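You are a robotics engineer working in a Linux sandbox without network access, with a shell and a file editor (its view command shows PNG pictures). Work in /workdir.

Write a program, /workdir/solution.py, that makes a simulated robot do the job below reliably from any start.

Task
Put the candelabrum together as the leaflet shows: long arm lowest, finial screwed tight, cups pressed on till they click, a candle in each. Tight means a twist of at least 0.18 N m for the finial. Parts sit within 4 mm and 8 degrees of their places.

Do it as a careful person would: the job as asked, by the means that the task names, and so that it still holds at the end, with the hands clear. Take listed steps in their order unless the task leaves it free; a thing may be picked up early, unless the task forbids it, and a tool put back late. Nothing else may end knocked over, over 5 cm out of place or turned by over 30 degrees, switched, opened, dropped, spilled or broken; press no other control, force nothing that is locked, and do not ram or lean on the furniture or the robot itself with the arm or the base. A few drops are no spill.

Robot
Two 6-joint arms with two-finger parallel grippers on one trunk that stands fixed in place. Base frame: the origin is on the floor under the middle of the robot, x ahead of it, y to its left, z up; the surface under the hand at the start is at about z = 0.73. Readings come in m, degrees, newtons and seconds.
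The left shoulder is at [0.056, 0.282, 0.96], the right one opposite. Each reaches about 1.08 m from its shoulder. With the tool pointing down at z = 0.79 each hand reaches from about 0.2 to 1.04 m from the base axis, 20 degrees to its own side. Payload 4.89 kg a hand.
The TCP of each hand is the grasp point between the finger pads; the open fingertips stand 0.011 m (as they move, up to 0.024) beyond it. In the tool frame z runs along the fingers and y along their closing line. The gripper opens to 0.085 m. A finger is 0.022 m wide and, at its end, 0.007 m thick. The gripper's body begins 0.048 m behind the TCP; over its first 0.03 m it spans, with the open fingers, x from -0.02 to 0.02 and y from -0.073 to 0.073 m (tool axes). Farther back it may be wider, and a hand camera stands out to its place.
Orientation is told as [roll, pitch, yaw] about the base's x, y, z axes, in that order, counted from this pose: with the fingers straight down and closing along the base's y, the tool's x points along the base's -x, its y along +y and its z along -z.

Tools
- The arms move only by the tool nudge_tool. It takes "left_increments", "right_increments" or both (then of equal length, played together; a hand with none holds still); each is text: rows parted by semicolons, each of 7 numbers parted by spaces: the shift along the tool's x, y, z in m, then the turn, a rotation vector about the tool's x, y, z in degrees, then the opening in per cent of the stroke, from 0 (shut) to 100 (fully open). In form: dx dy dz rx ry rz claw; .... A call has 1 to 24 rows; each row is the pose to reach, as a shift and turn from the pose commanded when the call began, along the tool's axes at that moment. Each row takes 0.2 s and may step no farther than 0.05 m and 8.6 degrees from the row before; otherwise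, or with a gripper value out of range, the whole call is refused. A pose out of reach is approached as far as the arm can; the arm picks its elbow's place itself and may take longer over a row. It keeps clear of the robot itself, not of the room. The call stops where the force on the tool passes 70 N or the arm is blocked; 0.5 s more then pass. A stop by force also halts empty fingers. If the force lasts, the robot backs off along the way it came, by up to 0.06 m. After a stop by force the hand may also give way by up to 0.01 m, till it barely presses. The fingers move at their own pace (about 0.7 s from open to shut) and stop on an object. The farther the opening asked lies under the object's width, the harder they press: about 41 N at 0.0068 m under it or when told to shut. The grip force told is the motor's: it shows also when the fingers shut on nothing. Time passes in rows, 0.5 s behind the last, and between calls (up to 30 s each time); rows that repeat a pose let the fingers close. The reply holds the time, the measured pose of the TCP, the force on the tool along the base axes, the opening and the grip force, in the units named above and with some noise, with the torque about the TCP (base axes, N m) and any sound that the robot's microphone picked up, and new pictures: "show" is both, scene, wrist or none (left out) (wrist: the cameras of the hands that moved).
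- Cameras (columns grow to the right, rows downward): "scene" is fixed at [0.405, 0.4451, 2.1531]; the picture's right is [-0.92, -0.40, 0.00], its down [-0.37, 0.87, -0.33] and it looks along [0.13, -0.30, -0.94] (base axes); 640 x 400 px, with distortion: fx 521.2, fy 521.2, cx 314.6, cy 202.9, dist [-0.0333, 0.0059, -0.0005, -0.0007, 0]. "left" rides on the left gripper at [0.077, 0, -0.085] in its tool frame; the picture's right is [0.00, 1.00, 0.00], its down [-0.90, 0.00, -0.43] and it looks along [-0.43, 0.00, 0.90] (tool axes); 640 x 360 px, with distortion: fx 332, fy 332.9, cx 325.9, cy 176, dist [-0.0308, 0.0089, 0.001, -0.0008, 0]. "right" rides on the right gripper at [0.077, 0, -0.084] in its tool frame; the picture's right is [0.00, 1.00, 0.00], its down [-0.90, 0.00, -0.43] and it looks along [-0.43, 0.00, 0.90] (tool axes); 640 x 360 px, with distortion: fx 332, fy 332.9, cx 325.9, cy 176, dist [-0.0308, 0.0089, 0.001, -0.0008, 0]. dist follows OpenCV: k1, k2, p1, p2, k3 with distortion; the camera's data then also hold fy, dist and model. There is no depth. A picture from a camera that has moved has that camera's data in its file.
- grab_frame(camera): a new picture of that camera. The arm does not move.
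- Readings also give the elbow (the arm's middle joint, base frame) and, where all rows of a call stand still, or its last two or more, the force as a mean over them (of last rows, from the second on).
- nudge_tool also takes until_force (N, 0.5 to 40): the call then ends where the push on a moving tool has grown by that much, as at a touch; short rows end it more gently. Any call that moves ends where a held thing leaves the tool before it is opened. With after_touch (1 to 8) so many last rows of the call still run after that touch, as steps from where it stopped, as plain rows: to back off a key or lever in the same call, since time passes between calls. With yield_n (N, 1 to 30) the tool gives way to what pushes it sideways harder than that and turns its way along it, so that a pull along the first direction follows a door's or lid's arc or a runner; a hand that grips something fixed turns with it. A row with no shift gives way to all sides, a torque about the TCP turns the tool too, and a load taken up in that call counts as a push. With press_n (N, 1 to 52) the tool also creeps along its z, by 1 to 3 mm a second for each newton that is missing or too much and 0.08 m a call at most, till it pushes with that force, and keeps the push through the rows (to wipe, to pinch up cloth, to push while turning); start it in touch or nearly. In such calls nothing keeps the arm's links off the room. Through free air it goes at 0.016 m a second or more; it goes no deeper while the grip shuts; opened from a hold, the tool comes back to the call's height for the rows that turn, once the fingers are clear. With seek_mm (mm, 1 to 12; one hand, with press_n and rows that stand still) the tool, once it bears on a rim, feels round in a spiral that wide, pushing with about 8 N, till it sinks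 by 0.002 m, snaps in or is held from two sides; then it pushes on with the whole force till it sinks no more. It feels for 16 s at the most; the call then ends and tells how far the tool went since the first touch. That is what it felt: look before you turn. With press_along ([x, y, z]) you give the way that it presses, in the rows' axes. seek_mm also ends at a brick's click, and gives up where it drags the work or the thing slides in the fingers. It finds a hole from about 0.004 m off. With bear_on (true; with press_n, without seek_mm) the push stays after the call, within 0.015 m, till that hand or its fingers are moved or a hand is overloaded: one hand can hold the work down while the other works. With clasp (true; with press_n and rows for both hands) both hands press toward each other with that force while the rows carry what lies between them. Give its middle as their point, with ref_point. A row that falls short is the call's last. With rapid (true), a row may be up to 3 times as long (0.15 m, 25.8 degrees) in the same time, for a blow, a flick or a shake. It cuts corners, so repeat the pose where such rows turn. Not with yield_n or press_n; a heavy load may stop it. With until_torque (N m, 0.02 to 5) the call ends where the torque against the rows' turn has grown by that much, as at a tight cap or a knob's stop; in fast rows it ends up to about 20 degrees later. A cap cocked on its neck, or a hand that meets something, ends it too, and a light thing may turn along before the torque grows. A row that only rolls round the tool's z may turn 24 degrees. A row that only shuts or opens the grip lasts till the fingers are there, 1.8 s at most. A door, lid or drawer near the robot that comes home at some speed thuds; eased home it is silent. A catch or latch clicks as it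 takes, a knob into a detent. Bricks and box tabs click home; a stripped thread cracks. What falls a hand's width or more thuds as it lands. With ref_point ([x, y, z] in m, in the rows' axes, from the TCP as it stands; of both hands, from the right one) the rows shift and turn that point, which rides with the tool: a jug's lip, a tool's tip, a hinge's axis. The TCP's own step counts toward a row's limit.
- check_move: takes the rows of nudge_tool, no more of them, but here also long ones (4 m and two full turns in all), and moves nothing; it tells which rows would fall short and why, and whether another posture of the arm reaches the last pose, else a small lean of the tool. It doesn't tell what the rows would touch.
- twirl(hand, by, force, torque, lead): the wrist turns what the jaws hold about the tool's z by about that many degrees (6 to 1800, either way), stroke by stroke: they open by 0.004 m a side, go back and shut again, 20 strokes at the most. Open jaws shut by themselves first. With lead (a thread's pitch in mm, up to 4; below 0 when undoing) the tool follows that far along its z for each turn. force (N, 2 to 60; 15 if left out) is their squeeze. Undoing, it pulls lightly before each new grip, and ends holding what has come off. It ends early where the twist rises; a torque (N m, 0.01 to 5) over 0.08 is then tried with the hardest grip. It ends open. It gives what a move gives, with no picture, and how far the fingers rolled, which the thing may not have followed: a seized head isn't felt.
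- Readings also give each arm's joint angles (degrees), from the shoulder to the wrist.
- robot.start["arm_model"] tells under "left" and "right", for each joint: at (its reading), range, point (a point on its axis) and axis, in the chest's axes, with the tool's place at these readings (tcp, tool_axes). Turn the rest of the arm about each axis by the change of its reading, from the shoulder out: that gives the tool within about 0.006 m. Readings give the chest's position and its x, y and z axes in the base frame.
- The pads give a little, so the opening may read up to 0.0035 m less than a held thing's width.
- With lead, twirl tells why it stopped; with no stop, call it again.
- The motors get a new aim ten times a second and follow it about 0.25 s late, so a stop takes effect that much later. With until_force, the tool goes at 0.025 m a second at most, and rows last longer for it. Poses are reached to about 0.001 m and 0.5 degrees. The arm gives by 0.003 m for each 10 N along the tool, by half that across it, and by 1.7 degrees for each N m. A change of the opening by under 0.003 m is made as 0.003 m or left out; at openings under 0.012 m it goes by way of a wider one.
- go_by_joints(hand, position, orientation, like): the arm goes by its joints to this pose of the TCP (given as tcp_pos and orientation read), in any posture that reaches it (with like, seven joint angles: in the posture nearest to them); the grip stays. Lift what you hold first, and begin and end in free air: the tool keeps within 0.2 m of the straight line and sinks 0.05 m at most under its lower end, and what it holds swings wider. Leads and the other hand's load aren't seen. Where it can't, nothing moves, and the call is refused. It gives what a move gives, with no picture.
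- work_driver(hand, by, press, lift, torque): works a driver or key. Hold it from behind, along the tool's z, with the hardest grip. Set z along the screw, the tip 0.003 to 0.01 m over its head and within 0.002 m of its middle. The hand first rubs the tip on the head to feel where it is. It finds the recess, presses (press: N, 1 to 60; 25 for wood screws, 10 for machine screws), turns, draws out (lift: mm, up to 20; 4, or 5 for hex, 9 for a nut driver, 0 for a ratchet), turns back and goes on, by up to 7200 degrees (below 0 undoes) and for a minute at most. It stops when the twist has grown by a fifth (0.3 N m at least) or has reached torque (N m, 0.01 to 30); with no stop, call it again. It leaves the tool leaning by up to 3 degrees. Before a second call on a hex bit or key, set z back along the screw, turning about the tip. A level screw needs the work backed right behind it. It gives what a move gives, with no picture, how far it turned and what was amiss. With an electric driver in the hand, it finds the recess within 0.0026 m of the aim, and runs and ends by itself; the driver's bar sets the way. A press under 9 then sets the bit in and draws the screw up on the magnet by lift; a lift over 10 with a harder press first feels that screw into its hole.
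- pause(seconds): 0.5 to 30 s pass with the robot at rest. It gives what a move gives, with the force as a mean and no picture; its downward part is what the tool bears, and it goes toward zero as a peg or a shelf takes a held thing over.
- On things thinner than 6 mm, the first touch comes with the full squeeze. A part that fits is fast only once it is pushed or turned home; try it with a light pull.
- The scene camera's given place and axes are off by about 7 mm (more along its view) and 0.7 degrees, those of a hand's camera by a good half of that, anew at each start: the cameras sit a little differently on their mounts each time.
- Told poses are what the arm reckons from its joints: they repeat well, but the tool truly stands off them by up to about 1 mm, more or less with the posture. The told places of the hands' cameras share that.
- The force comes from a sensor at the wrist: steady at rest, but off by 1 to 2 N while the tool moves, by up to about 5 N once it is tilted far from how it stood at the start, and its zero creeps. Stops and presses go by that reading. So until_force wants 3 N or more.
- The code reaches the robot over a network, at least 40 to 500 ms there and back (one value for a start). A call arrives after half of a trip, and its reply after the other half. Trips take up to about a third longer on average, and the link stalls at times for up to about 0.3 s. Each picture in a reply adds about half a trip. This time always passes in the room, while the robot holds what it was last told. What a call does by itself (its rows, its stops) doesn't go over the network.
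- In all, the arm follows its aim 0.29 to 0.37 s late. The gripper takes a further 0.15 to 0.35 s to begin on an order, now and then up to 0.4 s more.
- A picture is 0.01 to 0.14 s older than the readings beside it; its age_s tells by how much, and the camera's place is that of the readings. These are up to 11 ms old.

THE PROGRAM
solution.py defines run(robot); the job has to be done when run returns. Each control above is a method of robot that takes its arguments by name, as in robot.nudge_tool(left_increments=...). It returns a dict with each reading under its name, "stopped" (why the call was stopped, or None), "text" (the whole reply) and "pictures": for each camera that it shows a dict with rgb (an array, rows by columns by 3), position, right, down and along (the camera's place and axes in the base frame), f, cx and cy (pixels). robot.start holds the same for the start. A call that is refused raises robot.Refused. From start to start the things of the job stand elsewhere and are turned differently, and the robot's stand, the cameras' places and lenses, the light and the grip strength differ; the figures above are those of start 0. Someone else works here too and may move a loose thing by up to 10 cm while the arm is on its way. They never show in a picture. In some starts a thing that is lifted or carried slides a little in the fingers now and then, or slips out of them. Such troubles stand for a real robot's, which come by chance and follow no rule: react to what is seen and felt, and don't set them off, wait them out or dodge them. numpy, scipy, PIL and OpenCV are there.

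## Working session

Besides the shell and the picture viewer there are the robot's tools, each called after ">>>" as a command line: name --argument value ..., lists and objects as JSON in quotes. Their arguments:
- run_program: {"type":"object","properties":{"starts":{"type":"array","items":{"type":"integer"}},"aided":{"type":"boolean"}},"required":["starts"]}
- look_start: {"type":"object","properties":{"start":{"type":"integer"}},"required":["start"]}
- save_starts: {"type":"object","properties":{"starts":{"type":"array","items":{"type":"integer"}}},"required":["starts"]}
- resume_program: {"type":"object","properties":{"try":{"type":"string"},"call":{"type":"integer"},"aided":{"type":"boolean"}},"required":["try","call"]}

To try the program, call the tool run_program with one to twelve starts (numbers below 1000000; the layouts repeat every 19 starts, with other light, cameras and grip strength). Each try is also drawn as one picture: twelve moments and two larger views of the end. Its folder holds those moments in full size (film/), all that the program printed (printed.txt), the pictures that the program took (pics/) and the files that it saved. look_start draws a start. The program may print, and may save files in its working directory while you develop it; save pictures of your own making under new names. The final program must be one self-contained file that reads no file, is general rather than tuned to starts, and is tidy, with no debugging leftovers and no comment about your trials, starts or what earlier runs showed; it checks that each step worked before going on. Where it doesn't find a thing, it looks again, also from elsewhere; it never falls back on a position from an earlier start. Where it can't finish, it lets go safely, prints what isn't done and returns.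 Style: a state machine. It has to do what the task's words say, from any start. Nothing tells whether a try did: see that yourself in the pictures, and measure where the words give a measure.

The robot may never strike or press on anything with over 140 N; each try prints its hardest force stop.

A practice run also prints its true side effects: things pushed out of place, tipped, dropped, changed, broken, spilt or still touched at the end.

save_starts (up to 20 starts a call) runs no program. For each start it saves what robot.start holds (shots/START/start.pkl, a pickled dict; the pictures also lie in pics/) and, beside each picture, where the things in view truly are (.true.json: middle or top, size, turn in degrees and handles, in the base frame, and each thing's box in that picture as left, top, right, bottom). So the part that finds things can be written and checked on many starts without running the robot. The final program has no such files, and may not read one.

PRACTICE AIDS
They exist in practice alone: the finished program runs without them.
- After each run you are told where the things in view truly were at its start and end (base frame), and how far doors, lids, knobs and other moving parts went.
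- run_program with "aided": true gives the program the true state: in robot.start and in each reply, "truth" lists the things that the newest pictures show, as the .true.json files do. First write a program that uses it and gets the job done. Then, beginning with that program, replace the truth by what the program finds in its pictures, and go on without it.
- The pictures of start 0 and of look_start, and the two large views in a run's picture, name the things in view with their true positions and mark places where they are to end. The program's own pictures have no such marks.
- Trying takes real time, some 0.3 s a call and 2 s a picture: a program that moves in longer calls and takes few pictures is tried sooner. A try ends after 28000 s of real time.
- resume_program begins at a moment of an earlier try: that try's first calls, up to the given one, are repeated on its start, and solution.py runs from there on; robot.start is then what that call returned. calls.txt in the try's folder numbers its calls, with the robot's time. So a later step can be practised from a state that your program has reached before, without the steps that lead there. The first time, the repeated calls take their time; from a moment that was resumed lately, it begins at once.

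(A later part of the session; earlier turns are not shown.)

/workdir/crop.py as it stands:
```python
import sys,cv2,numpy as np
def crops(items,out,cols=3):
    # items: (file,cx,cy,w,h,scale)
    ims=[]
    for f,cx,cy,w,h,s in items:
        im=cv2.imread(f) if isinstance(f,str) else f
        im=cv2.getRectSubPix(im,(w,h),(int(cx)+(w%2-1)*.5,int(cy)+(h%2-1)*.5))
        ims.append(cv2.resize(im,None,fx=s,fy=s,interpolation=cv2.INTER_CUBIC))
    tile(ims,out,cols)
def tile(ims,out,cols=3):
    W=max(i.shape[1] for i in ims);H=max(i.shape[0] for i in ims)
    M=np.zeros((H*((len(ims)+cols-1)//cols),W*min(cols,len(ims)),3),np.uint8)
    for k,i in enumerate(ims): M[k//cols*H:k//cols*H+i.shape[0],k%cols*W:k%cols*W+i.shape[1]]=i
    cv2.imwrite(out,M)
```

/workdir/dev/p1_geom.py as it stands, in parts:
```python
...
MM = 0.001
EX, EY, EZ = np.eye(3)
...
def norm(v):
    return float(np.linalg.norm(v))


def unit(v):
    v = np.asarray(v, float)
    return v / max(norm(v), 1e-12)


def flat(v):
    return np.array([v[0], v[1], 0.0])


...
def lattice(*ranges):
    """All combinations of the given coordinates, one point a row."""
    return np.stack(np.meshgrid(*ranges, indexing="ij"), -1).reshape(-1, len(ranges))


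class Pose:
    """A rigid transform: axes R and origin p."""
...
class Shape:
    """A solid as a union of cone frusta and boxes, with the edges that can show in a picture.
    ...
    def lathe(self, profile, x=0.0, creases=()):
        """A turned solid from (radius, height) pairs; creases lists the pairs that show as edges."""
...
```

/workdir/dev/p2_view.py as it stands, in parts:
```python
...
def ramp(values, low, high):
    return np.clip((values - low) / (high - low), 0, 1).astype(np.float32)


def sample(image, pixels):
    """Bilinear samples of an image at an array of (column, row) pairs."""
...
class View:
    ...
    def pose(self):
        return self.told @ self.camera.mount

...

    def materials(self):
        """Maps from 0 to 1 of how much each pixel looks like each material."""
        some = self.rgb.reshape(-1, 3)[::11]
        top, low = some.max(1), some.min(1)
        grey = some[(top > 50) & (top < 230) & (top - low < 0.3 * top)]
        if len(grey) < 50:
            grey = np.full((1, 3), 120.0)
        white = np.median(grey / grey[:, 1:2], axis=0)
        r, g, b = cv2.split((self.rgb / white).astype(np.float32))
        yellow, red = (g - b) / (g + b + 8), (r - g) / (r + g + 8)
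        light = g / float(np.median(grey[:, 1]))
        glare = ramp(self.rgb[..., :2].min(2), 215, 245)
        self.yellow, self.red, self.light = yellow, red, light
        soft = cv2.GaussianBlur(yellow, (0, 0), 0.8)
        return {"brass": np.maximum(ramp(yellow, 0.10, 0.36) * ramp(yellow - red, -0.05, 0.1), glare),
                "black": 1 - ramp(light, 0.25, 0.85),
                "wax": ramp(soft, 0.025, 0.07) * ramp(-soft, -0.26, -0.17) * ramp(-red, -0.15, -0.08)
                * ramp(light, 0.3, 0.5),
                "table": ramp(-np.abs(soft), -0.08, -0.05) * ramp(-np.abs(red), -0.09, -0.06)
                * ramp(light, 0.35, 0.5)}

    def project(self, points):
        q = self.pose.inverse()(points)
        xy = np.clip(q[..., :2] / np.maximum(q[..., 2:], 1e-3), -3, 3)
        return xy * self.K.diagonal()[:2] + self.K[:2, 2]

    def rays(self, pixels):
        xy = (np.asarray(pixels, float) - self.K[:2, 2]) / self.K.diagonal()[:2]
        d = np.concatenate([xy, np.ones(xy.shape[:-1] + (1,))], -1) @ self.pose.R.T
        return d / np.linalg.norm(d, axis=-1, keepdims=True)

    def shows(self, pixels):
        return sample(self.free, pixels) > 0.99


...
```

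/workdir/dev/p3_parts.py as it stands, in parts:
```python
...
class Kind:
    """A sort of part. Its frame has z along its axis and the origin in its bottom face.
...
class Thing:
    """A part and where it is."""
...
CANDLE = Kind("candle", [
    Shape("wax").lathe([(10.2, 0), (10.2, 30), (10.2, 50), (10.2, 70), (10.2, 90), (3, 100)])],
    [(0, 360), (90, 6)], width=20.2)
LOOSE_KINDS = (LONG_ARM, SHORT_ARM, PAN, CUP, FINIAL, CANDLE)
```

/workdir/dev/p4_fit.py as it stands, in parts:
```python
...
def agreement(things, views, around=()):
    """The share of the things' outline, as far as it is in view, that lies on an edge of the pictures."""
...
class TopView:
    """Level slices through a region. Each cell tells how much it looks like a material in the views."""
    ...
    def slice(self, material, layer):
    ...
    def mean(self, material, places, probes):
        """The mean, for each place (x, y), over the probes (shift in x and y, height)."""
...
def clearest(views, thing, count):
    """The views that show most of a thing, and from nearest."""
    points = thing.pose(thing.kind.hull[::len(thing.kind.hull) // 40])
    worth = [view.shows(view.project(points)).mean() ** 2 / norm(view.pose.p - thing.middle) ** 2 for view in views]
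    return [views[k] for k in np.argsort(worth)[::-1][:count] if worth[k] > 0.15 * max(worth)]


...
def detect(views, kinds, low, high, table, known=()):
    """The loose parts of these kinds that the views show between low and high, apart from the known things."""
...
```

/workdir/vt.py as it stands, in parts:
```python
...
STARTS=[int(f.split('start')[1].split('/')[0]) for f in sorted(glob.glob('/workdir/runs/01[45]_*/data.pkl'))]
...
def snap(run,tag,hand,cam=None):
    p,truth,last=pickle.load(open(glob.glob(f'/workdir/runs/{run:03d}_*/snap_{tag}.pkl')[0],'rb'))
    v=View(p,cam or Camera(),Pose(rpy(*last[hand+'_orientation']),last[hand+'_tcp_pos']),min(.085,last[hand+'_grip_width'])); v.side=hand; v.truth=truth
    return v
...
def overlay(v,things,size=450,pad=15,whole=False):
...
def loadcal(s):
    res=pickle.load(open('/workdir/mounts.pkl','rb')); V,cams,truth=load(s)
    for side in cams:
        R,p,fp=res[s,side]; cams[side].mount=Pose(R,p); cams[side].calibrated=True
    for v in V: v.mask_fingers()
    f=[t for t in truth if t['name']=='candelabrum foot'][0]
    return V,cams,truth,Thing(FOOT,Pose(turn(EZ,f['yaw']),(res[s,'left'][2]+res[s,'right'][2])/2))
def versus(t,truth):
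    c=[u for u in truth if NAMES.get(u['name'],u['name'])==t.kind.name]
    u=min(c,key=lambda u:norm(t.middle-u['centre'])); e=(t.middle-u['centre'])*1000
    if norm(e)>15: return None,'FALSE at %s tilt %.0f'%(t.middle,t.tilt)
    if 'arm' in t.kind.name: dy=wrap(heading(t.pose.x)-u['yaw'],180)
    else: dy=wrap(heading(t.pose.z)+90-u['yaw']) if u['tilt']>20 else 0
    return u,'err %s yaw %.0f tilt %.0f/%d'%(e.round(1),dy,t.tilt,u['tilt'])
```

View /workdir/v/a.png

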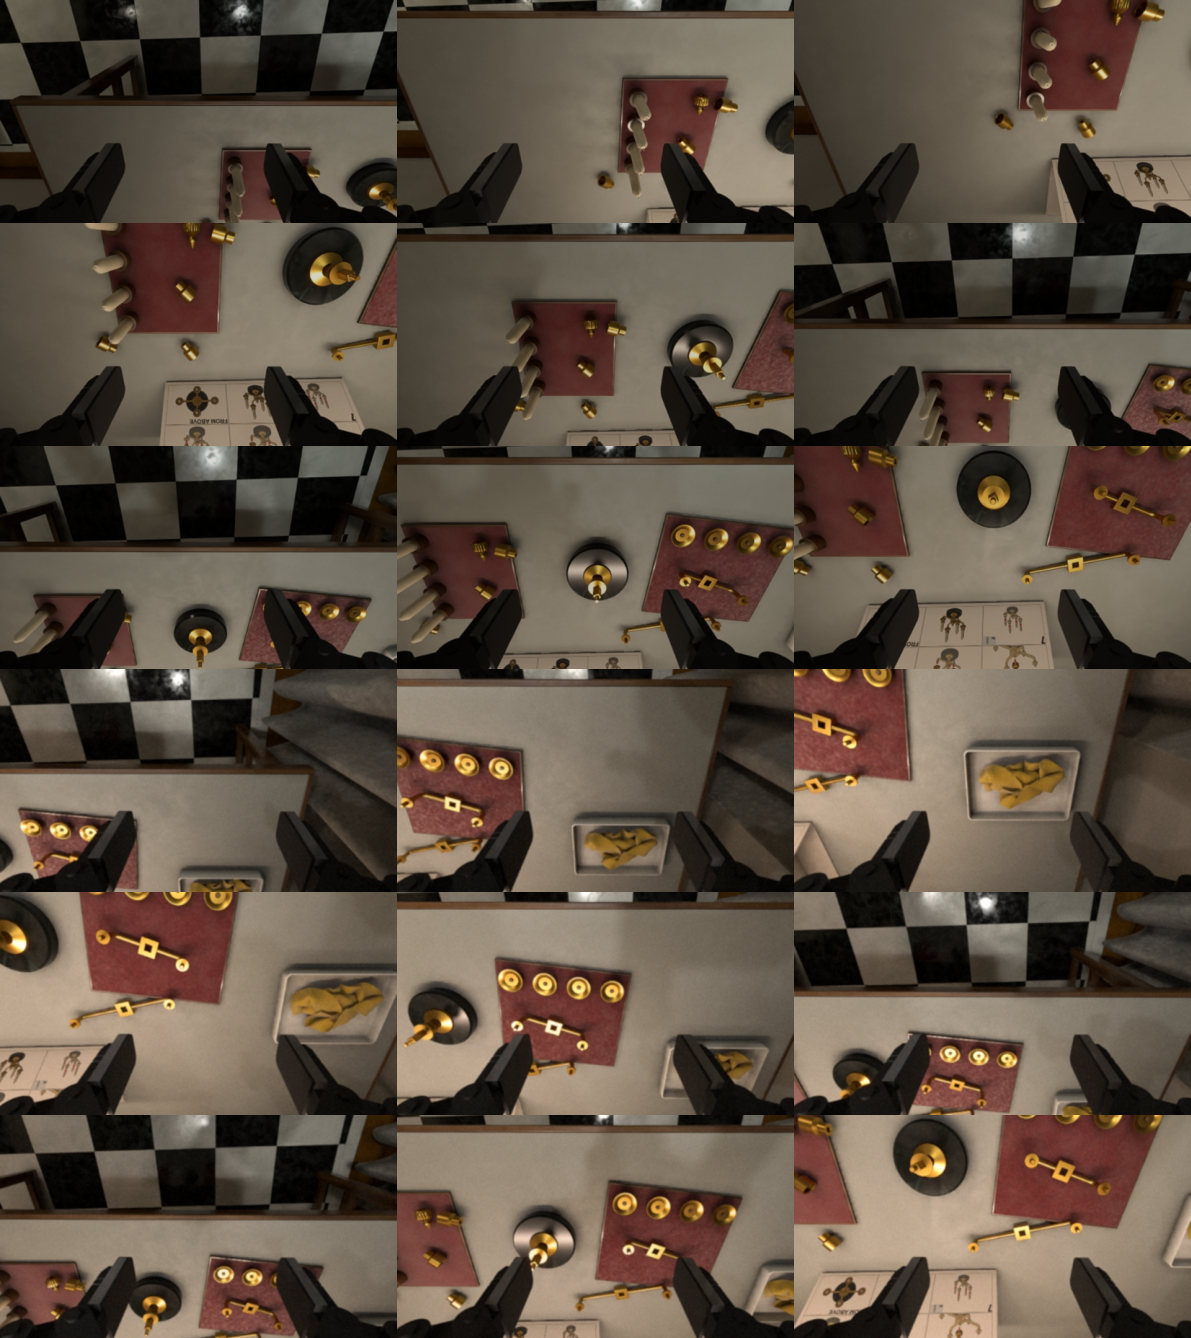

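View /workdir/v/b.png

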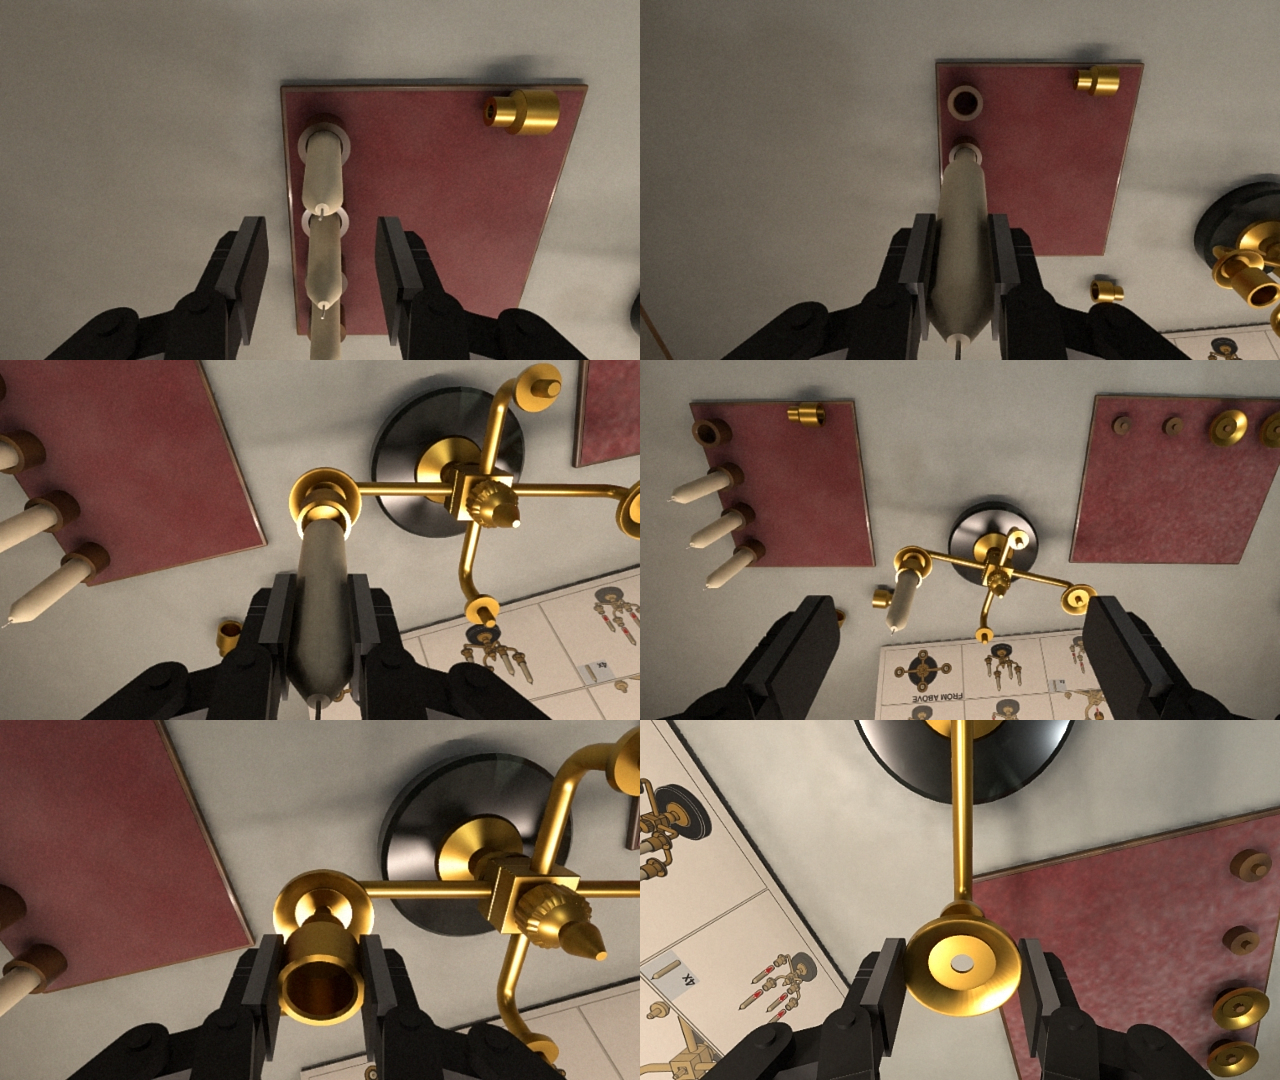

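```bash
cd /workdir && cat > t11.py <<'E'
from vt import *
data=[]
for s in (100,103,109):
    V,cams,truth,foot=loadcal(s)
    C=[np.array(t['centre'])-EZ*0.05 for t in truth if t['name']=='dinner candle']
    data.append(([v for v in V if v.side=='right'],C))
res=[]
for h1 in (80,82,84,86):
  for h2 in (90,92,94,96):
    K=Kind('candle',[Shape("wax").lathe([(10.2, 0), (10.2, 30), (10.2, 50), (10.2, 70), (10.2, h1), (2.8, h2)])],[],width=20)
    sc=[];dz=[]
    for V,C in data:
        T=[Thing(K,Pose(None,c)) for c in C]
        for t in T[::2]:
            vs=clearest(V,t,5); o=[u for u in T if u is not t]
            fit([t],vs,(2,2,0.01,1,1,0),(2,1),o); sc.append(agreement([t],vs,o))
            z=t.pose.p[2]; fit([t],vs,(2,2,4,1,1,0),(3,2,1),o); dz.append(t.pose.p[2]-z)
    print(h1,h2,'%.3f'%np.mean(sc),'%.1f'%(np.mean(dz)*1000))
E
python3 t11.py
```

```text
80 90 0.610 0.5
80 92 0.619 0.4
80 94 0.613 0.4
80 96 0.608 -0.3
82 90 0.616 0.3
82 92 0.626 0.6
82 94 0.623 0.2
82 96 0.617 -0.4
84 90 0.630 0.7
84 92 0.632 1.1
84 94 0.633 -0.1
84 96 0.635 -0.6
86 90 0.644 0.3
86 92 0.646 0.3
86 94 0.644 -0.1
86 96 0.645 -0.1
```

```bash
cd /workdir && cat > t11.py <<'E'
from vt import *
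V,cams,truth,foot=loadcal(109)
C=[np.array(t['centre'])-EZ*0.05 for t in truth if t['name']=='dinner candle']
K=Kind('candle',[Shape("wax").lathe([(10.2, 0), (10.2, 30), (10.2, 50), (10.2, 70), (10.2, 84), (2.8, 94)])],[],width=20)
ims=[]
t=Thing(K,Pose(None,C[1]))
vs=[v for v in V if v.side=='right' and v.shows(v.project(t.pose(K.hull[::20]))).all()]
vs.sort(key=lambda v:-norm(v.project(t.pose([0,0,0]))-v.project(t.pose([0,0,.1]))))
for v in vs[:3]: ims.append(overlay(v,[t],420))
v=snap(12,'candleheld','right'); print([u for u in v.truth if 'dinner' in u['name']])
for tag in('candleheld','candleover'):
    v=snap(12,tag,'right')
    u=max([u for u in v.truth if 'dinner' in u['name']],key=lambda u:u['centre'][2])
    t=Thing(K,Pose(None,np.array(u['centre'])-EZ*.05)); fit([t],[v],(3,3,0.1,1,1,0),(3,2,1,1)); ims.append(overlay(v,[t],420))
tile(ims,'v/a.png',3)
E
python3 t11.py
```

```text
[{'name': 'dinner candle', 'centre': [0.485, -0.421, 0.972], 'size': [0.021, 0.02, 0.1], 'yaw': -90.0, 'tilt': 1, 'foot_top_z': [0.922, 1.022]}, {'name': 'dinner candle', 'centre': [0.542, -0.42, 0.788], 'size': [0.021, 0.02, 0.1], 'yaw': -90.0, 'tilt': 0, 'foot_top_z': [0.738, 0.838]}, {'name': 'dinner candle', 'centre': [0.599, -0.42, 0.788], 'size': [0.021, 0.02, 0.1], 'yaw': -90.0, 'tilt': 0, 'foot_top_z': [0.738, 0.838]}, {'name': 'dinner candle', 'centre': [0.656, -0.42, 0.788], 'size': [0.021, 0.02, 0.1], 'yaw': -90.0, 'tilt': 0, 'foot_top_z': [0.738, 0.838]}]
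```

View /workdir/v/a.png

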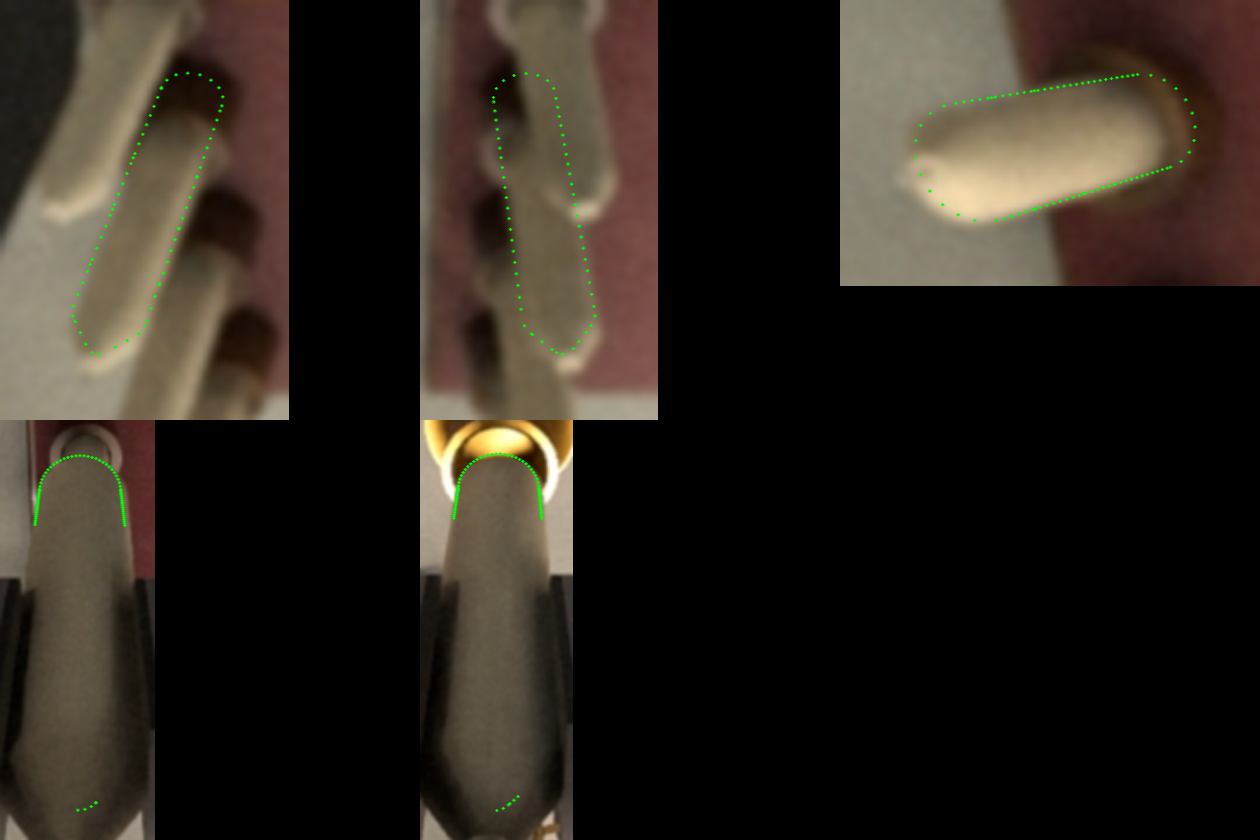

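```bash
cd /workdir && cat > t11.py <<'E'
from vt import *
ims=[]
for s in (109,100,103):
    V,cams,truth,foot=loadcal(s)
    C=[np.array(t['centre'])-EZ*0.05 for t in truth if t['name']=='dinner candle']
    t=Thing(CANDLE,Pose(None,C[1]))
    vs=clearest([v for v in V if v.tag=='survey'],t,4)
    for v in vs[:2]:
        ims.append(overlay(v,[t],300))
        rgb=v.rgb; v.rgb=np.repeat(v.maps['wax'][...,None]*255,3,2); ims.append(overlay(v,[t],300)); v.rgb=rgb
        for z in (30,60,85,95):
            px=v.project(t.pose([0,0,z*MM])); print(s,z,sample(v.yellow,px[None]),sample(v.red,px[None]),sample(v.light,px[None]))
tile(ims,'v/a.png',4)
E
python3 t11.py
```

```text
109 30 [0.065] [0.035] [0.831]
109 60 [0.071] [0.031] [0.909]
109 85 [0.052] [0.028] [1.197]
109 95 [0.036] [0.024] [1.487]
109 30 [0.062] [0.04] [0.917]
109 60 [0.06] [0.037] [0.964]
109 85 [0.054] [0.033] [1.112]
109 95 [0.056] [0.028] [1.238]
100 30 [0.08] [0.034] [0.867]
100 60 [0.063] [0.03] [0.927]
100 85 [0.069] [0.033] [1.118]
100 95 [0.03] [0.021] [1.647]
100 30 [0.066] [0.041] [0.886]
100 60 [0.073] [0.032] [0.94]
100 85 [0.06] [0.029] [1.105]
100 95 [0.045] [0.026] [1.31]
103 30 [0.081] [0.048] [0.808]
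103 60 [0.08] [0.03] [0.861]
103 85 [0.057] [0.025] [0.906]
103 95 [0.038] [0.022] [1.346]
103 30 [0.101] [0.062] [0.627]
103 60 [0.094] [0.042] [0.72]
103 85 [0.079] [0.032] [0.897]
103 95 [0.078] [0.04] [0.976]
```

View /workdir/v/a.png

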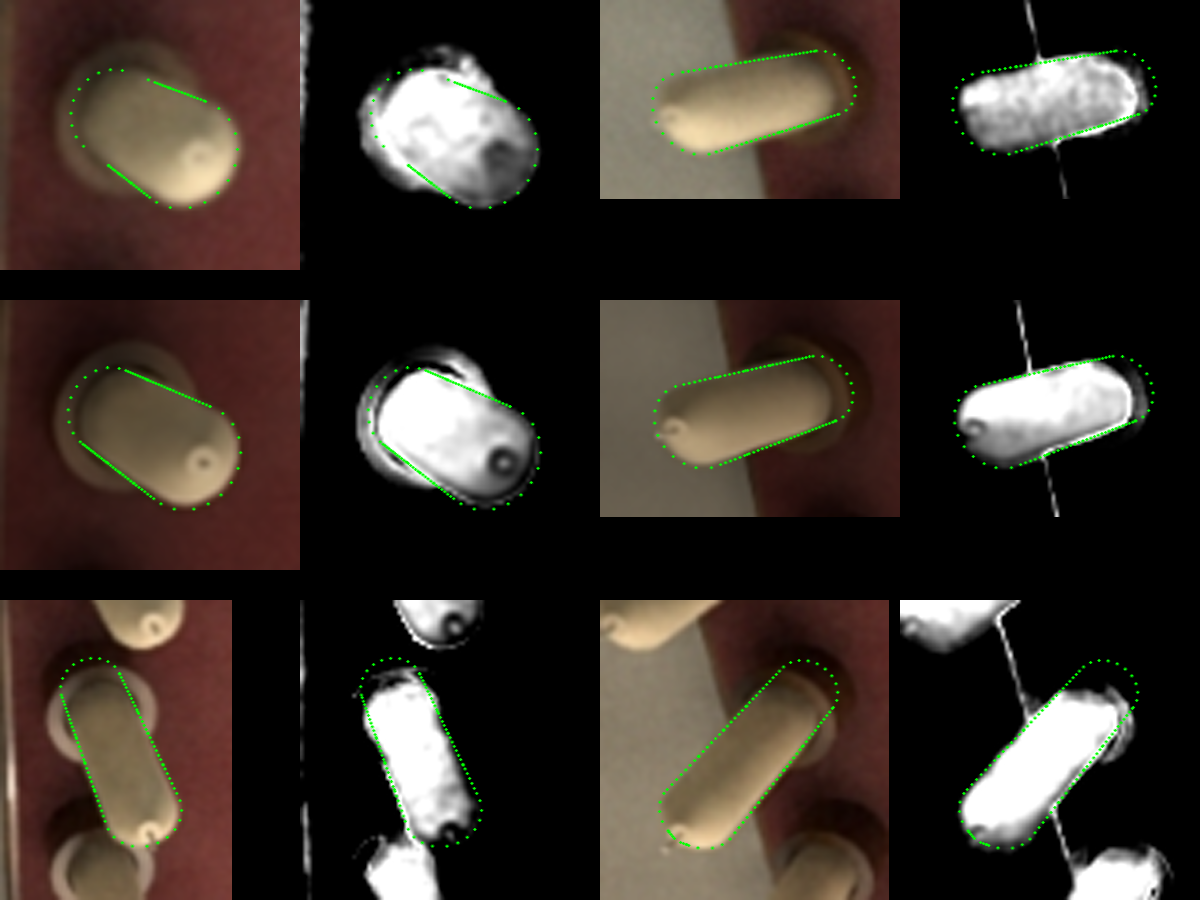

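```bash
cd /workdir && python3 - <<'E'
import re
p='dev/p2_view.py'; s=open(p).read()
s=s.replace("        self.yellow, self.red, self.light = yellow, red, light\n","")
s=s.replace('''"wax": ramp(soft, 0.025, 0.07) * ramp(-soft, -0.26, -0.17) * ramp(-red, -0.15, -0.08)
                * ramp(light, 0.3, 0.5),''','''"wax": ramp(soft * np.clip(light, 1, 1.6), 0.022, 0.062) * ramp(-soft, -0.26, -0.17)
                * ramp(-red, -0.15, -0.08) * ramp(light, 0.3, 0.5),
                "felt": ramp(red - yellow, 0.08, 0.16),''')
s=s.replace('''    def materials(self):''','''    def mask_load(self, thing):
        """Marks the part in the fingers as hiding the room."""
        points = thing.pose(thing.kind.cloud)
        radii = 4 * MM * self.K[0, 0] / np.linalg.norm(points - self.pose.p, axis=1)
        for (u, v), radius in zip(self.project(points), radii):
            cv2.circle(self.free, (round(u), round(v)), round(radius), 0, -1)

    def materials(self):''')
open(p,'w').write(s)
p='dev/p3_parts.py'; s=open(p).read()
s=s.replace("(10.2, 90), (3, 100)","(10.2, 89), (2.9, 99.5)")
open(p,'w').write(s)
p='dev/p4_fit.py'; s=open(p).read()
s+='''

def raised_points(views, table):
    """Points of pattern that stand well above the table, triangulated from pairs of views."""
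    sift, matcher = cv2.SIFT_create(1000, contrastThreshold=0.025), cv2.BFMatcher()
    features = []
    for view in views:
        grey = cv2.normalize(view.rgb.mean(2), None, 0, 255, cv2.NORM_MINMAX, cv2.CV_8U)
        keys, codes = sift.detectAndCompute(grey, view.free.astype(np.uint8))
        if len(keys) > 1:
            features.append((view.pose.p, view.rays([key.pt for key in keys]), codes))
    found = [np.zeros((0, 3))]
    for (a, rays_a, codes_a), (b, rays_b, codes_b) in itertools.combinations(features, 2):
        if not 0.05 < norm(a - b) < 0.35:
            continue
        pairs = [(m.queryIdx, m.trainIdx) for m, second in matcher.knnMatch(codes_a, codes_b, k=2)
                 if m.distance < 0.85 * second.distance]
        u, v = rays_a[[i for i, _ in pairs]], rays_b[[j for _, j in pairs]]
        normal = np.cross(u, v)
        size = np.linalg.norm(normal, axis=1) + 1e-9
        depth = (np.cross(b - a, v) * normal).sum(1) / size ** 2
        points = a + u * depth[:, None]
        found.append(points[(np.abs(normal @ (b - a)) < 2 * MM * size) & (size > 0.1) & (depth > 0.12)
                            & (points[:, 2] > table + 0.02)])
    return np.vstack(found)


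def leaflet_points(views, table):
    """Points all over the leaflet, which stands like a tent with its print toward the robot; or None."""
    points = raised_points(views, table)
    if len(points) < 12:
        return None
    chosen = np.zeros(len(points), bool)
    for a, b, c in points[np.random.default_rng(0).integers(len(points), size=(600, 3))]:
        normal = unit(np.cross(b - a, c - a))
        near = np.abs((points - a) @ normal) < 3 * MM
        if 0.1 < abs(normal[2]) < 0.8 and near.sum() > chosen.sum():
            chosen = near
    if chosen.sum() < 12:
        return None
    centre = np.median(points[chosen], axis=0)
    points = points[chosen & (np.linalg.norm(points - centre, axis=1) < 0.3)]
    centre = points.mean(0)
    normal = np.linalg.svd(points - centre, full_matrices=False)[2][2]
    along, slope = unit(np.cross(normal, EZ)), flat(normal) * -normal[2] / norm(flat(normal)) ** 2
    ends = np.sort((points - centre) @ along)[[1, -2]]
    spare = max(LEAFLET_WIDTH - np.ptp(ends), 0.02)
    s, h = lattice(np.arange(ends[0] - spare, ends[1] + spare, 0.01), np.arange(0, LEAFLET_HEIGHT, 0.01)).T
    base = centre + (table - centre[2]) * (slope + EZ) + np.outer(s, along) + np.outer(h, EZ)
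    return np.vstack([base + np.outer(h, slope), base + np.outer(2 * LEAFLET_HEIGHT - h, slope)])
'''
open(p,'w').write(s)
open('dev/p3_parts.py','a').write('LEAFLET_WIDTH, LEAFLET_HEIGHT = 0.37, 0.275\n')
E
cat > t12.py <<'E'
from vt import *
ims=[]
for s in STARTS:
    V,cams,truth,foot=loadcal(s); t0=time.time()
    sv=[v for v in V if v.tag=='survey']
    P=raised_points(sv,0.73); L=leaflet_points(sv,0.73)
    top=TopView(sv,(0.25,-0.8),(1.2,0.8))
    im=np.dstack([top.slice('table',182),top.slice('table',182)*.5,top.slice('felt',184)]); im=(np.clip(im,0,1)*255).astype(np.uint8).copy()
    if L is not None:
        for p in L[L[:,2]<0.735]: cv2.circle(im,tuple(((p[:2]-top.low)/top.CELL).astype(int).tolist()),3,(0,255,255),-1)
        f=L[:len(L)//2]; b=f[f[:,2]<0.735]
        print(s,len(P),'base',b[0],b[-1],'len %.3f'%norm(b[0]-b[-1]),'top',f[f[:,2]>0.995][0],'%.1fs'%(time.time()-t0))
    for p in P: cv2.circle(im,tuple(((p[:2]-top.low)/top.CELL).astype(int).tolist()),2,(0,255,0),-1)
    ims.append(cv2.resize(np.ascontiguousarray(im.transpose(1,0,2)[::-1,::-1]),None,fx=.5,fy=.5,interpolation=cv2.INTER_AREA))
tile(ims,'v/a.png',3)
E
python3 t12.py
```

```text
100 538 base [ 1.014 -0.347  0.73 ] [1.003 0.062 0.73 ] len 0.410 top [ 1.169 -0.343  1.   ] 2.1s
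101 1040 base [0.884 0.125 0.73 ] [ 0.936 -0.282  0.73 ] len 0.410 top [1.037 0.144 1.   ] 1.7s
102 1985 base [0.761 0.248 0.73 ] [ 0.823 -0.187  0.73 ] len 0.440 top [0.916 0.27  1.   ] 1.6s
103 1060 base [ 0.942 -0.308  0.73 ] [0.944 0.102 0.73 ] len 0.410 top [ 1.1   -0.308  1.   ] 1.5s
104 1358 base [0.91 0.28 0.73] [ 0.842 -0.154  0.73 ] len 0.440 top [1.066 0.256 1.   ] 1.8s
105 1780 base [ 0.881 -0.26   0.73 ] [0.794 0.151 0.73 ] len 0.420 top [ 1.033 -0.227  1.   ] 1.8s
106 904 base [0.989 0.198 0.73 ] [ 0.954 -0.211  0.73 ] len 0.410 top [1.143 0.185 1.   ] 1.7s
108 1404 base [0.907 0.213 0.73 ] [ 0.828 -0.21   0.73 ] len 0.430 top [1.061 0.184 1.   ] 1.7s
109 510 base [1.004 0.191 0.73 ] [ 1.013 -0.219  0.73 ] len 0.410 top [1.16  0.194 1.   ] 1.6s
111 635 base [ 0.923 -0.225  0.73 ] [1.013 0.175 0.73 ] len 0.410 top [ 1.074 -0.259  1.   ] 1.7s
112 1177 base [0.94  0.119 0.73 ] [ 0.844 -0.269  0.73 ] len 0.400 top [1.093 0.082 1.   ] 1.8s
114 977 base [0.953 0.107 0.73 ] [ 0.872 -0.274  0.73 ] len 0.390 top [1.105 0.075 1.   ] 1.9s
```

View /workdir/v/a.png

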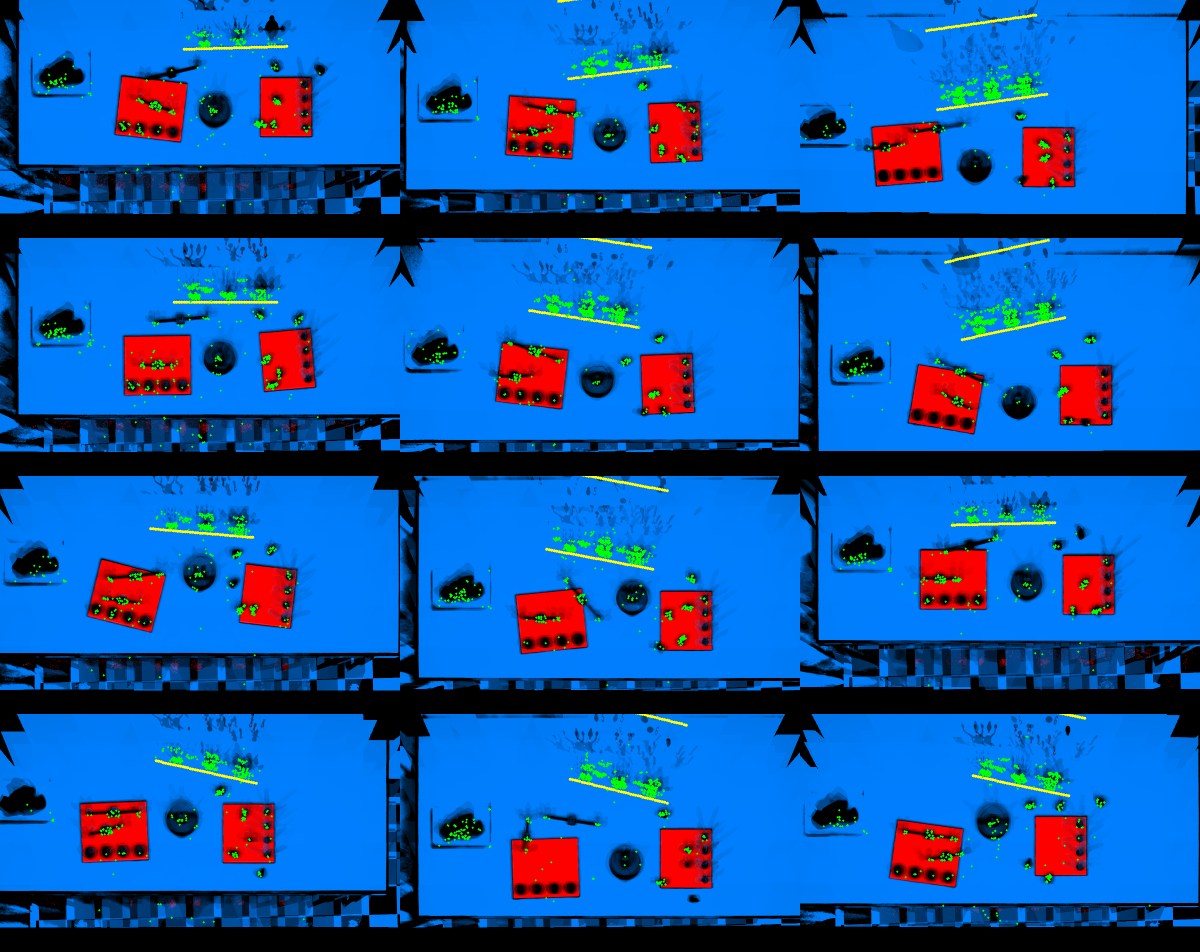

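```bash
cd /workdir && cat > t13.py <<'E'
from vt import *
ims=[]
for s in STARTS[:12]:
    V,cams,truth,foot=loadcal(s)
    sv=[v for v in V if v.tag=='survey']
    L=leaflet_points(sv,0.73); f=L[:len(L)//2]; b=f[f[:,2]<0.735]
    along=unit(b[-1]-b[0]); c=(b[0]+b[-1])/2; up=(f[1]-f[0])/0.01
    if along[1]<0: along=-along
    S=np.arange(-.26,.26,.001); Hh=np.arange(0.2,-0.02,-.0015)
    P=c+S[None,:,None]*along+Hh[:,None,None]*up
    G=np.zeros(P.shape[:2]); W=np.zeros(P.shape[:2]); I=np.zeros(P.shape)
    for v in sv:
        px=v.project(P); w=v.shows(px)*1.0; g=sample(v.rgb,px); I+=g*w[...,None]; W+=w
        lg=np.log(g.mean(2)+10); d=np.abs(np.roll(lg,2,1)-np.roll(lg,-2,1)); G+=np.minimum(d,0.15)*w*np.roll(w,2,1)*np.roll(w,-2,1)
    im=np.clip(I/(W[...,None]+1e-6)*1.3,0,255).astype(np.uint8)[...,::-1].copy()
    band=(Hh>0.005)&(Hh<0.14)
    prof=np.percentile((G/(W+0.5))[band],25,axis=0)
    for i,p in enumerate(prof): im[int(im.shape[0]-1-p*400),i]=(0,0,255)
    ims.append(cv2.resize(im,None,fx=.8,fy=1))
    from scipy.signal import find_peaks
    k=find_peaks(prof,height=0.02,distance=6)[0]; print(s,np.round(S[k]*1000),np.round(prof[k],2))
tile(ims,'v/a.png',3)
E
python3 t13.py
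```

```text
100 [-221. -213.  -76.   54.  188.  200.] [0.12 0.04 0.12 0.09 0.07 0.12]
101 [-231. -219. -166. -160. -148.  -85.  -34.  -28.   -3.   45.  111.  183.  190.] [0.1  0.05 0.04 0.07 0.05 0.12 0.04 0.07 0.02 0.12 0.03 0.07 0.1 ]
102 [-233. -226. -215. -208. -150. -143. -133.  -74.  -19.  -11.   10.   65.  127.  195.  206.  220.  229.] [0.02 0.04 0.13 0.06 0.02 0.07 0.05 0.13 0.04 0.09 0.03 0.13 0.02 0.08 0.13 0.04 0.03]
103 [-219. -213. -150. -139.  -75.  -25.  -18.   55.  189.  200.] [0.1  0.07 0.05 0.04 0.13 0.03 0.08 0.12 0.06 0.1 ]
104 [-214. -205. -146. -134. -128.  -71.  -20.  -13.    2.   10.   60.  125.  193.  205.] [0.13 0.08 0.06 0.05 0.03 0.13 0.04 0.08 0.03 0.03 0.1  0.03 0.07 0.13]
105 [-209. -202. -138. -128. -122.  -69.  -13.   -7.   16.   66.  133.  200.  211.  218.  225.  232.  239.  250.  257.] [0.13 0.09 0.06 0.05 0.02 0.1  0.03 0.08 0.02 0.14 0.02 0.08 0.14 0.03 0.03 0.02 0.03 0.02 0.02]
106 [-242. -225. -217. -154. -143.  -79.  -29.  -21.    1.   51.  189.  196.  213.] [0.03 0.1  0.06 0.06 0.05 0.11 0.04 0.08 0.02 0.11 0.05 0.12 0.02]
108 [-248. -242. -236. -221. -214. -157. -151. -140. -133.  -76.  -25.  -17.   54.  188.  199.  207.  216.] [0.02 0.02 0.02 0.12 0.06 0.03 0.06 0.04 0.02 0.11 0.05 0.08 0.12 0.07 0.13 0.04 0.03]
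109 [-223. -211. -156. -140.  -78.  -20.   52.  190.  197.] [0.07 0.03 0.02 0.02 0.09 0.02 0.08 0.06 0.12]
111 [-219. -208. -149. -138.  -74.  -23.  -16.    5.   56.  194.  201.] [0.12 0.07 0.05 0.04 0.1  0.04 0.08 0.02 0.11 0.04 0.12]
112 [-215. -205. -198. -134. -123.  -64.   -9.   -2.   71.  205.  216.] [0.04 0.13 0.07 0.07 0.05 0.12 0.03 0.08 0.12 0.05 0.1 ]
114 [-208. -197. -186. -136. -126. -116. -110.  -56.    0.    6.   31.   78.  136.  146.  216.  224.] [0.05 0.13 0.08 0.03 0.06 0.06 0.03 0.12 0.03 0.07 0.02 0.13 0.03 0.02 0.05 0.1 ]
```

View /workdir/v/a.png

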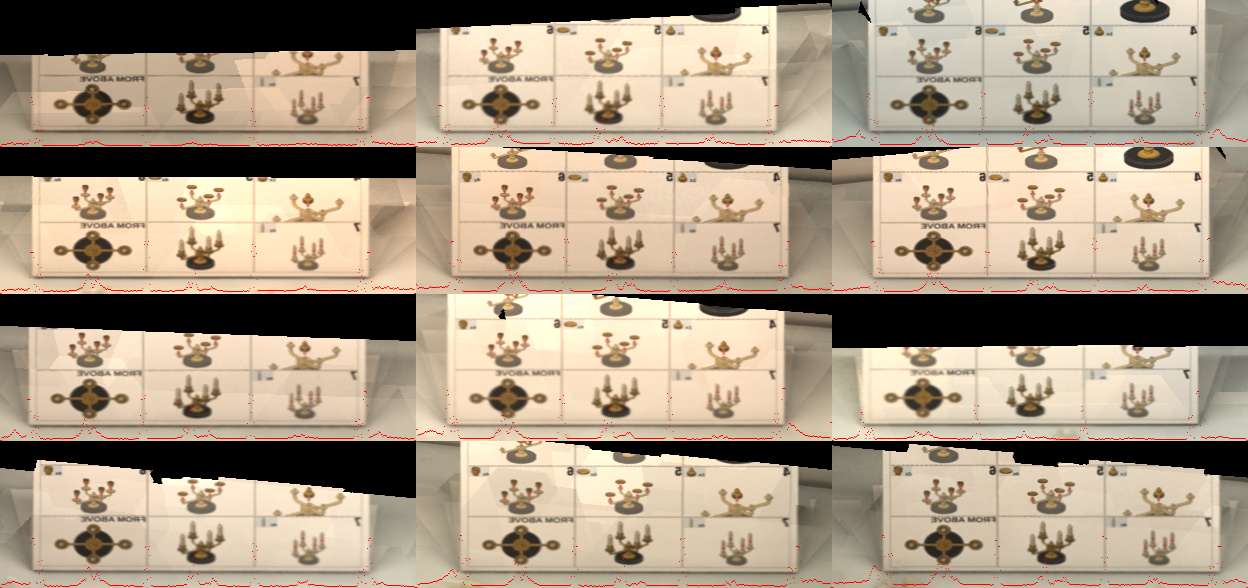

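```bash
cd /workdir && python3 - <<'E'
p='dev/p4_fit.py'; s=open(p).read()
i=s.index("    ends = np.sort((points - centre) @ along)[[1, -2]]")
s=s[:i]+'''    corner = centre + (table - centre[2]) * (slope + EZ) - along * LEAFLET_WIDTH / 2
    corner += along * np.percentile((points - centre) @ along, [2, 98]).mean()
    shifts = np.arange(-0.06, 0.06, MM)
    evidence = np.zeros(len(shifts))
    for view, side in itertools.product(views, (0, LEAFLET_WIDTH)):
        line = corner + np.outer(np.arange(0.01, 0.12, 0.005), slope + EZ)
        pixels = view.project(line[:, None] + np.outer(shifts + side, along))
        light = np.log(sample(view.rgb, pixels).mean(2) + 10)
        evidence += (np.minimum(np.abs(np.gradient(light, axis=1)), 0.04) * view.shows(pixels)).sum(0)
    corner += along * shifts[np.argmax(gaussian_filter1d(evidence, 2))]
    s, h = lattice(np.linspace(0, LEAFLET_WIDTH, 43), np.arange(0, LEAFLET_HEIGHT, 0.01)).T
    base = corner + np.outer(s, along) + np.outer(h, EZ)
    return np.vstack([base + np.outer(h, slope), base + np.outer(2 * LEAFLET_HEIGHT - h, slope)])
'''
open(p,'w').write(s)
p='dev/p3_parts.py'; s=open(p).read()
s=s.replace("0.37, 0.275","0.42, 0.275"); open(p,'w').write(s)
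E
cat > t10.py <<'E'
from vt import *
for s in map(int,sys.argv[1:]):
    V,cams,truth,foot=loadcal(s); t0=time.time()
    sv=[v for v in V if v.tag=='survey']
    L=leaflet_points(sv,0.73); b=L[:len(L)//2]; b=b[b[:,2]<0.735]
    found,cand=detect(sv,LOOSE_KINDS,(0.3,-0.68),(1.05,0.68),0.73,[foot])
    got=[]; R={}; odd=[]
    for t in found:
        u,txt=versus(t,truth); got.append(u)
        if u:
            R.setdefault(t.kind.name,[]).append(round(float(t.score),2)); e=np.abs(t.middle-u['centre'])*1000
            if e[:2].max()>2 or e[2]>3 or abs(t.tilt-u['tilt'])>7: odd.append(t.kind.name+' '+txt)
        elif t.score>0.38: odd.append('%s %.2f %s z%.3f'%(t.kind.name,t.score,txt,t.bottom))
    print('==',s,'%.0fs'%(time.time()-t0),b[0][:2],b[-1][:2],{k:min(v) for k,v in R.items()},odd,'missed',[(u['name'],u['centre']) for u in truth if u not in got and u['name']!='candelabrum foot'])
E
(OMP_NUM_THREADS=1 python3 t10.py 100 101 102 103 104 105 > /tmp/a.txt & OMP_NUM_THREADS=1 python3 t10.py 106 108 109 111 112 114 > /tmp/b.txt; wait; cat /tmp/a.txt /tmp/b.txt)
```

```text
== 100 18s [ 1.015 -0.363] [1.003 0.057] {'cup': 0.75, 'drip pan': 0.8, 'long arm': 0.72, 'short arm': 0.69, 'candle': 0.65, 'finial': 0.64} ['cup 0.66 FALSE at [0.341 0.628 0.748] tilt 88 z0.733', 'cup 0.57 FALSE at [0.397 0.629 0.748] tilt 78 z0.734', 'finial 0.42 FALSE at [0.933 0.519 0.757] tilt 4 z0.736'] missed []
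== 101 18s [0.886 0.11 ] [ 0.939 -0.307] {'drip pan': 0.81, 'cup': 0.65, 'short arm': 0.74, 'candle': 0.62, 'long arm': 0.72, 'finial': 0.65} ['cup 0.60 FALSE at [0.42  0.646 0.747] tilt 89 z0.732', 'cup 0.47 FALSE at [0.362 0.652 0.747] tilt 71 z0.733', 'candle 0.39 FALSE at [0.429 0.125 0.741] tilt 91 z0.730'] missed [('yellow napkin', [0.787, 0.592, 0.753]), ('red parts board', [0.69, 0.236, 0.741]), ('leaflet', [1.011, -0.085, 0.863]), ('red parts board', [0.67, -0.301, 0.746])]
== 102 18s [0.763 0.234] [ 0.822 -0.182] {'drip pan': 0.83, 'cup': 0.67, 'long arm': 0.8, 'short arm': 0.76, 'candle': 0.66, 'finial': 0.64} ['finial 0.39 FALSE at [0.73  0.664 0.758] tilt 1 z0.737'] missed []
== 103 18s [ 0.942 -0.323] [0.944 0.097] {'cup': 0.78, 'drip pan': 0.8, 'finial': 0.74, 'short arm': 0.73, 'long arm': 0.71, 'candle': 0.66} ['cup 0.59 FALSE at [0.378 0.631 0.748] tilt 80 z0.734', 'finial 0.53 FALSE at [0.44  0.631 0.755] tilt 1 z0.734', 'candle 0.43 FALSE at [ 0.478 -0.194  0.744] tilt 91 z0.733', 'finial 0.38 FALSE at [0.885 0.517 0.753] tilt 1 z0.732'] missed []
== 104 17s [0.907 0.265] [ 0.843 -0.15 ] {'cup': 0.75, 'drip pan': 0.8, 'finial': 0.8, 'candle': 0.67, 'short arm': 0.73, 'long arm': 0.72} ['cup 0.63 FALSE at [0.34  0.663 0.748] tilt 89 z0.733'] missed [('red parts board', [0.647, 0.27, 0.741]), ('red parts board', [0.614, -0.271, 0.746]), ('yellow napkin', [0.737, 0.642, 0.753]), ('white linen tub', [0.75, 0.645, 0.745]), ('leaflet', [0.974, 0.042, 0.863])]
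== 105 17s [ 0.881 -0.259] [0.793 0.152] {'cup': 0.73, 'drip pan': 0.82, 'long arm': 0.83, 'short arm': 0.76, 'finial': 0.76, 'candle': 0.67} ['finial 0.38 FALSE at [0.734 0.524 0.748] tilt 90 z0.734'] missed []
== 106 18s [0.988 0.188] [ 0.953 -0.23 ] {'drip pan': 0.85, 'cup': 0.84, 'short arm': 0.73, 'candle': 0.69, 'finial': 0.64, 'long arm': 0.59} ['cup 0.56 FALSE at [0.378 0.665 0.748] tilt 79 z0.734'] missed []
== 108 17s [0.904 0.198] [ 0.827 -0.215] {'drip pan': 0.8, 'cup': 0.64, 'long arm': 0.77, 'candle': 0.69, 'short arm': 0.72, 'finial': 0.57} ['cup 0.71 FALSE at [0.341 0.628 0.748] tilt 90 z0.734', 'finial 0.49 FALSE at [ 0.67  -0.347  0.75 ] tilt 90 z0.736', 'candle 0.39 FALSE at [0.38  0.111 0.75 ] tilt 91 z0.739', 'finial 0.39 FALSE at [0.784 0.523 0.748] tilt 88 z0.733'] missed [('candle cup', [0.672, -0.347, 0.752])]
== 109 18s [1.004 0.183] [ 1.014 -0.237] {'drip pan': 0.72, 'cup': 0.6, 'long arm': 0.77, 'short arm': 0.73, 'finial': 0.7, 'candle': 0.58} ['cup 0.59 FALSE at [0.401 0.632 0.749] tilt 78 z0.734', 'finial 0.39 FALSE at [0.937 0.518 0.753] tilt 2 z0.732'] missed []
== 111 19s [ 0.92  -0.239] [1.012 0.171] {'finial': 0.9, 'drip pan': 0.79, 'cup': 0.54, 'candle': 0.66, 'short arm': 0.68, 'long arm': 0.55} ['finial 0.42 FALSE at [0.377 0.679 0.748] tilt 90 z0.734'] missed []
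== 112 16s [0.943 0.135] [ 0.843 -0.273] {'finial': 0.91, 'cup': 0.56, 'drip pan': 0.8, 'short arm': 0.82, 'long arm': 0.8, 'candle': 0.66} ['cup err [ 0.6 -1.6 -3.7] yaw 0 tilt 3/0', 'finial 0.53 FALSE at [0.346 0.64  0.745] tilt 112 z0.734', 'candle 0.40 FALSE at [ 0.381 -0.088  0.746] tilt 88 z0.734'] missed []
== 114 18s [0.958 0.135] [ 0.872 -0.276] {'cup': 0.85, 'drip pan': 0.82, 'finial': 0.89, 'candle': 0.68, 'short arm': 0.72, 'long arm': 0.68} ['finial 0.44 FALSE at [0.358 0.661 0.749] tilt 91 z0.735'] missed []
```

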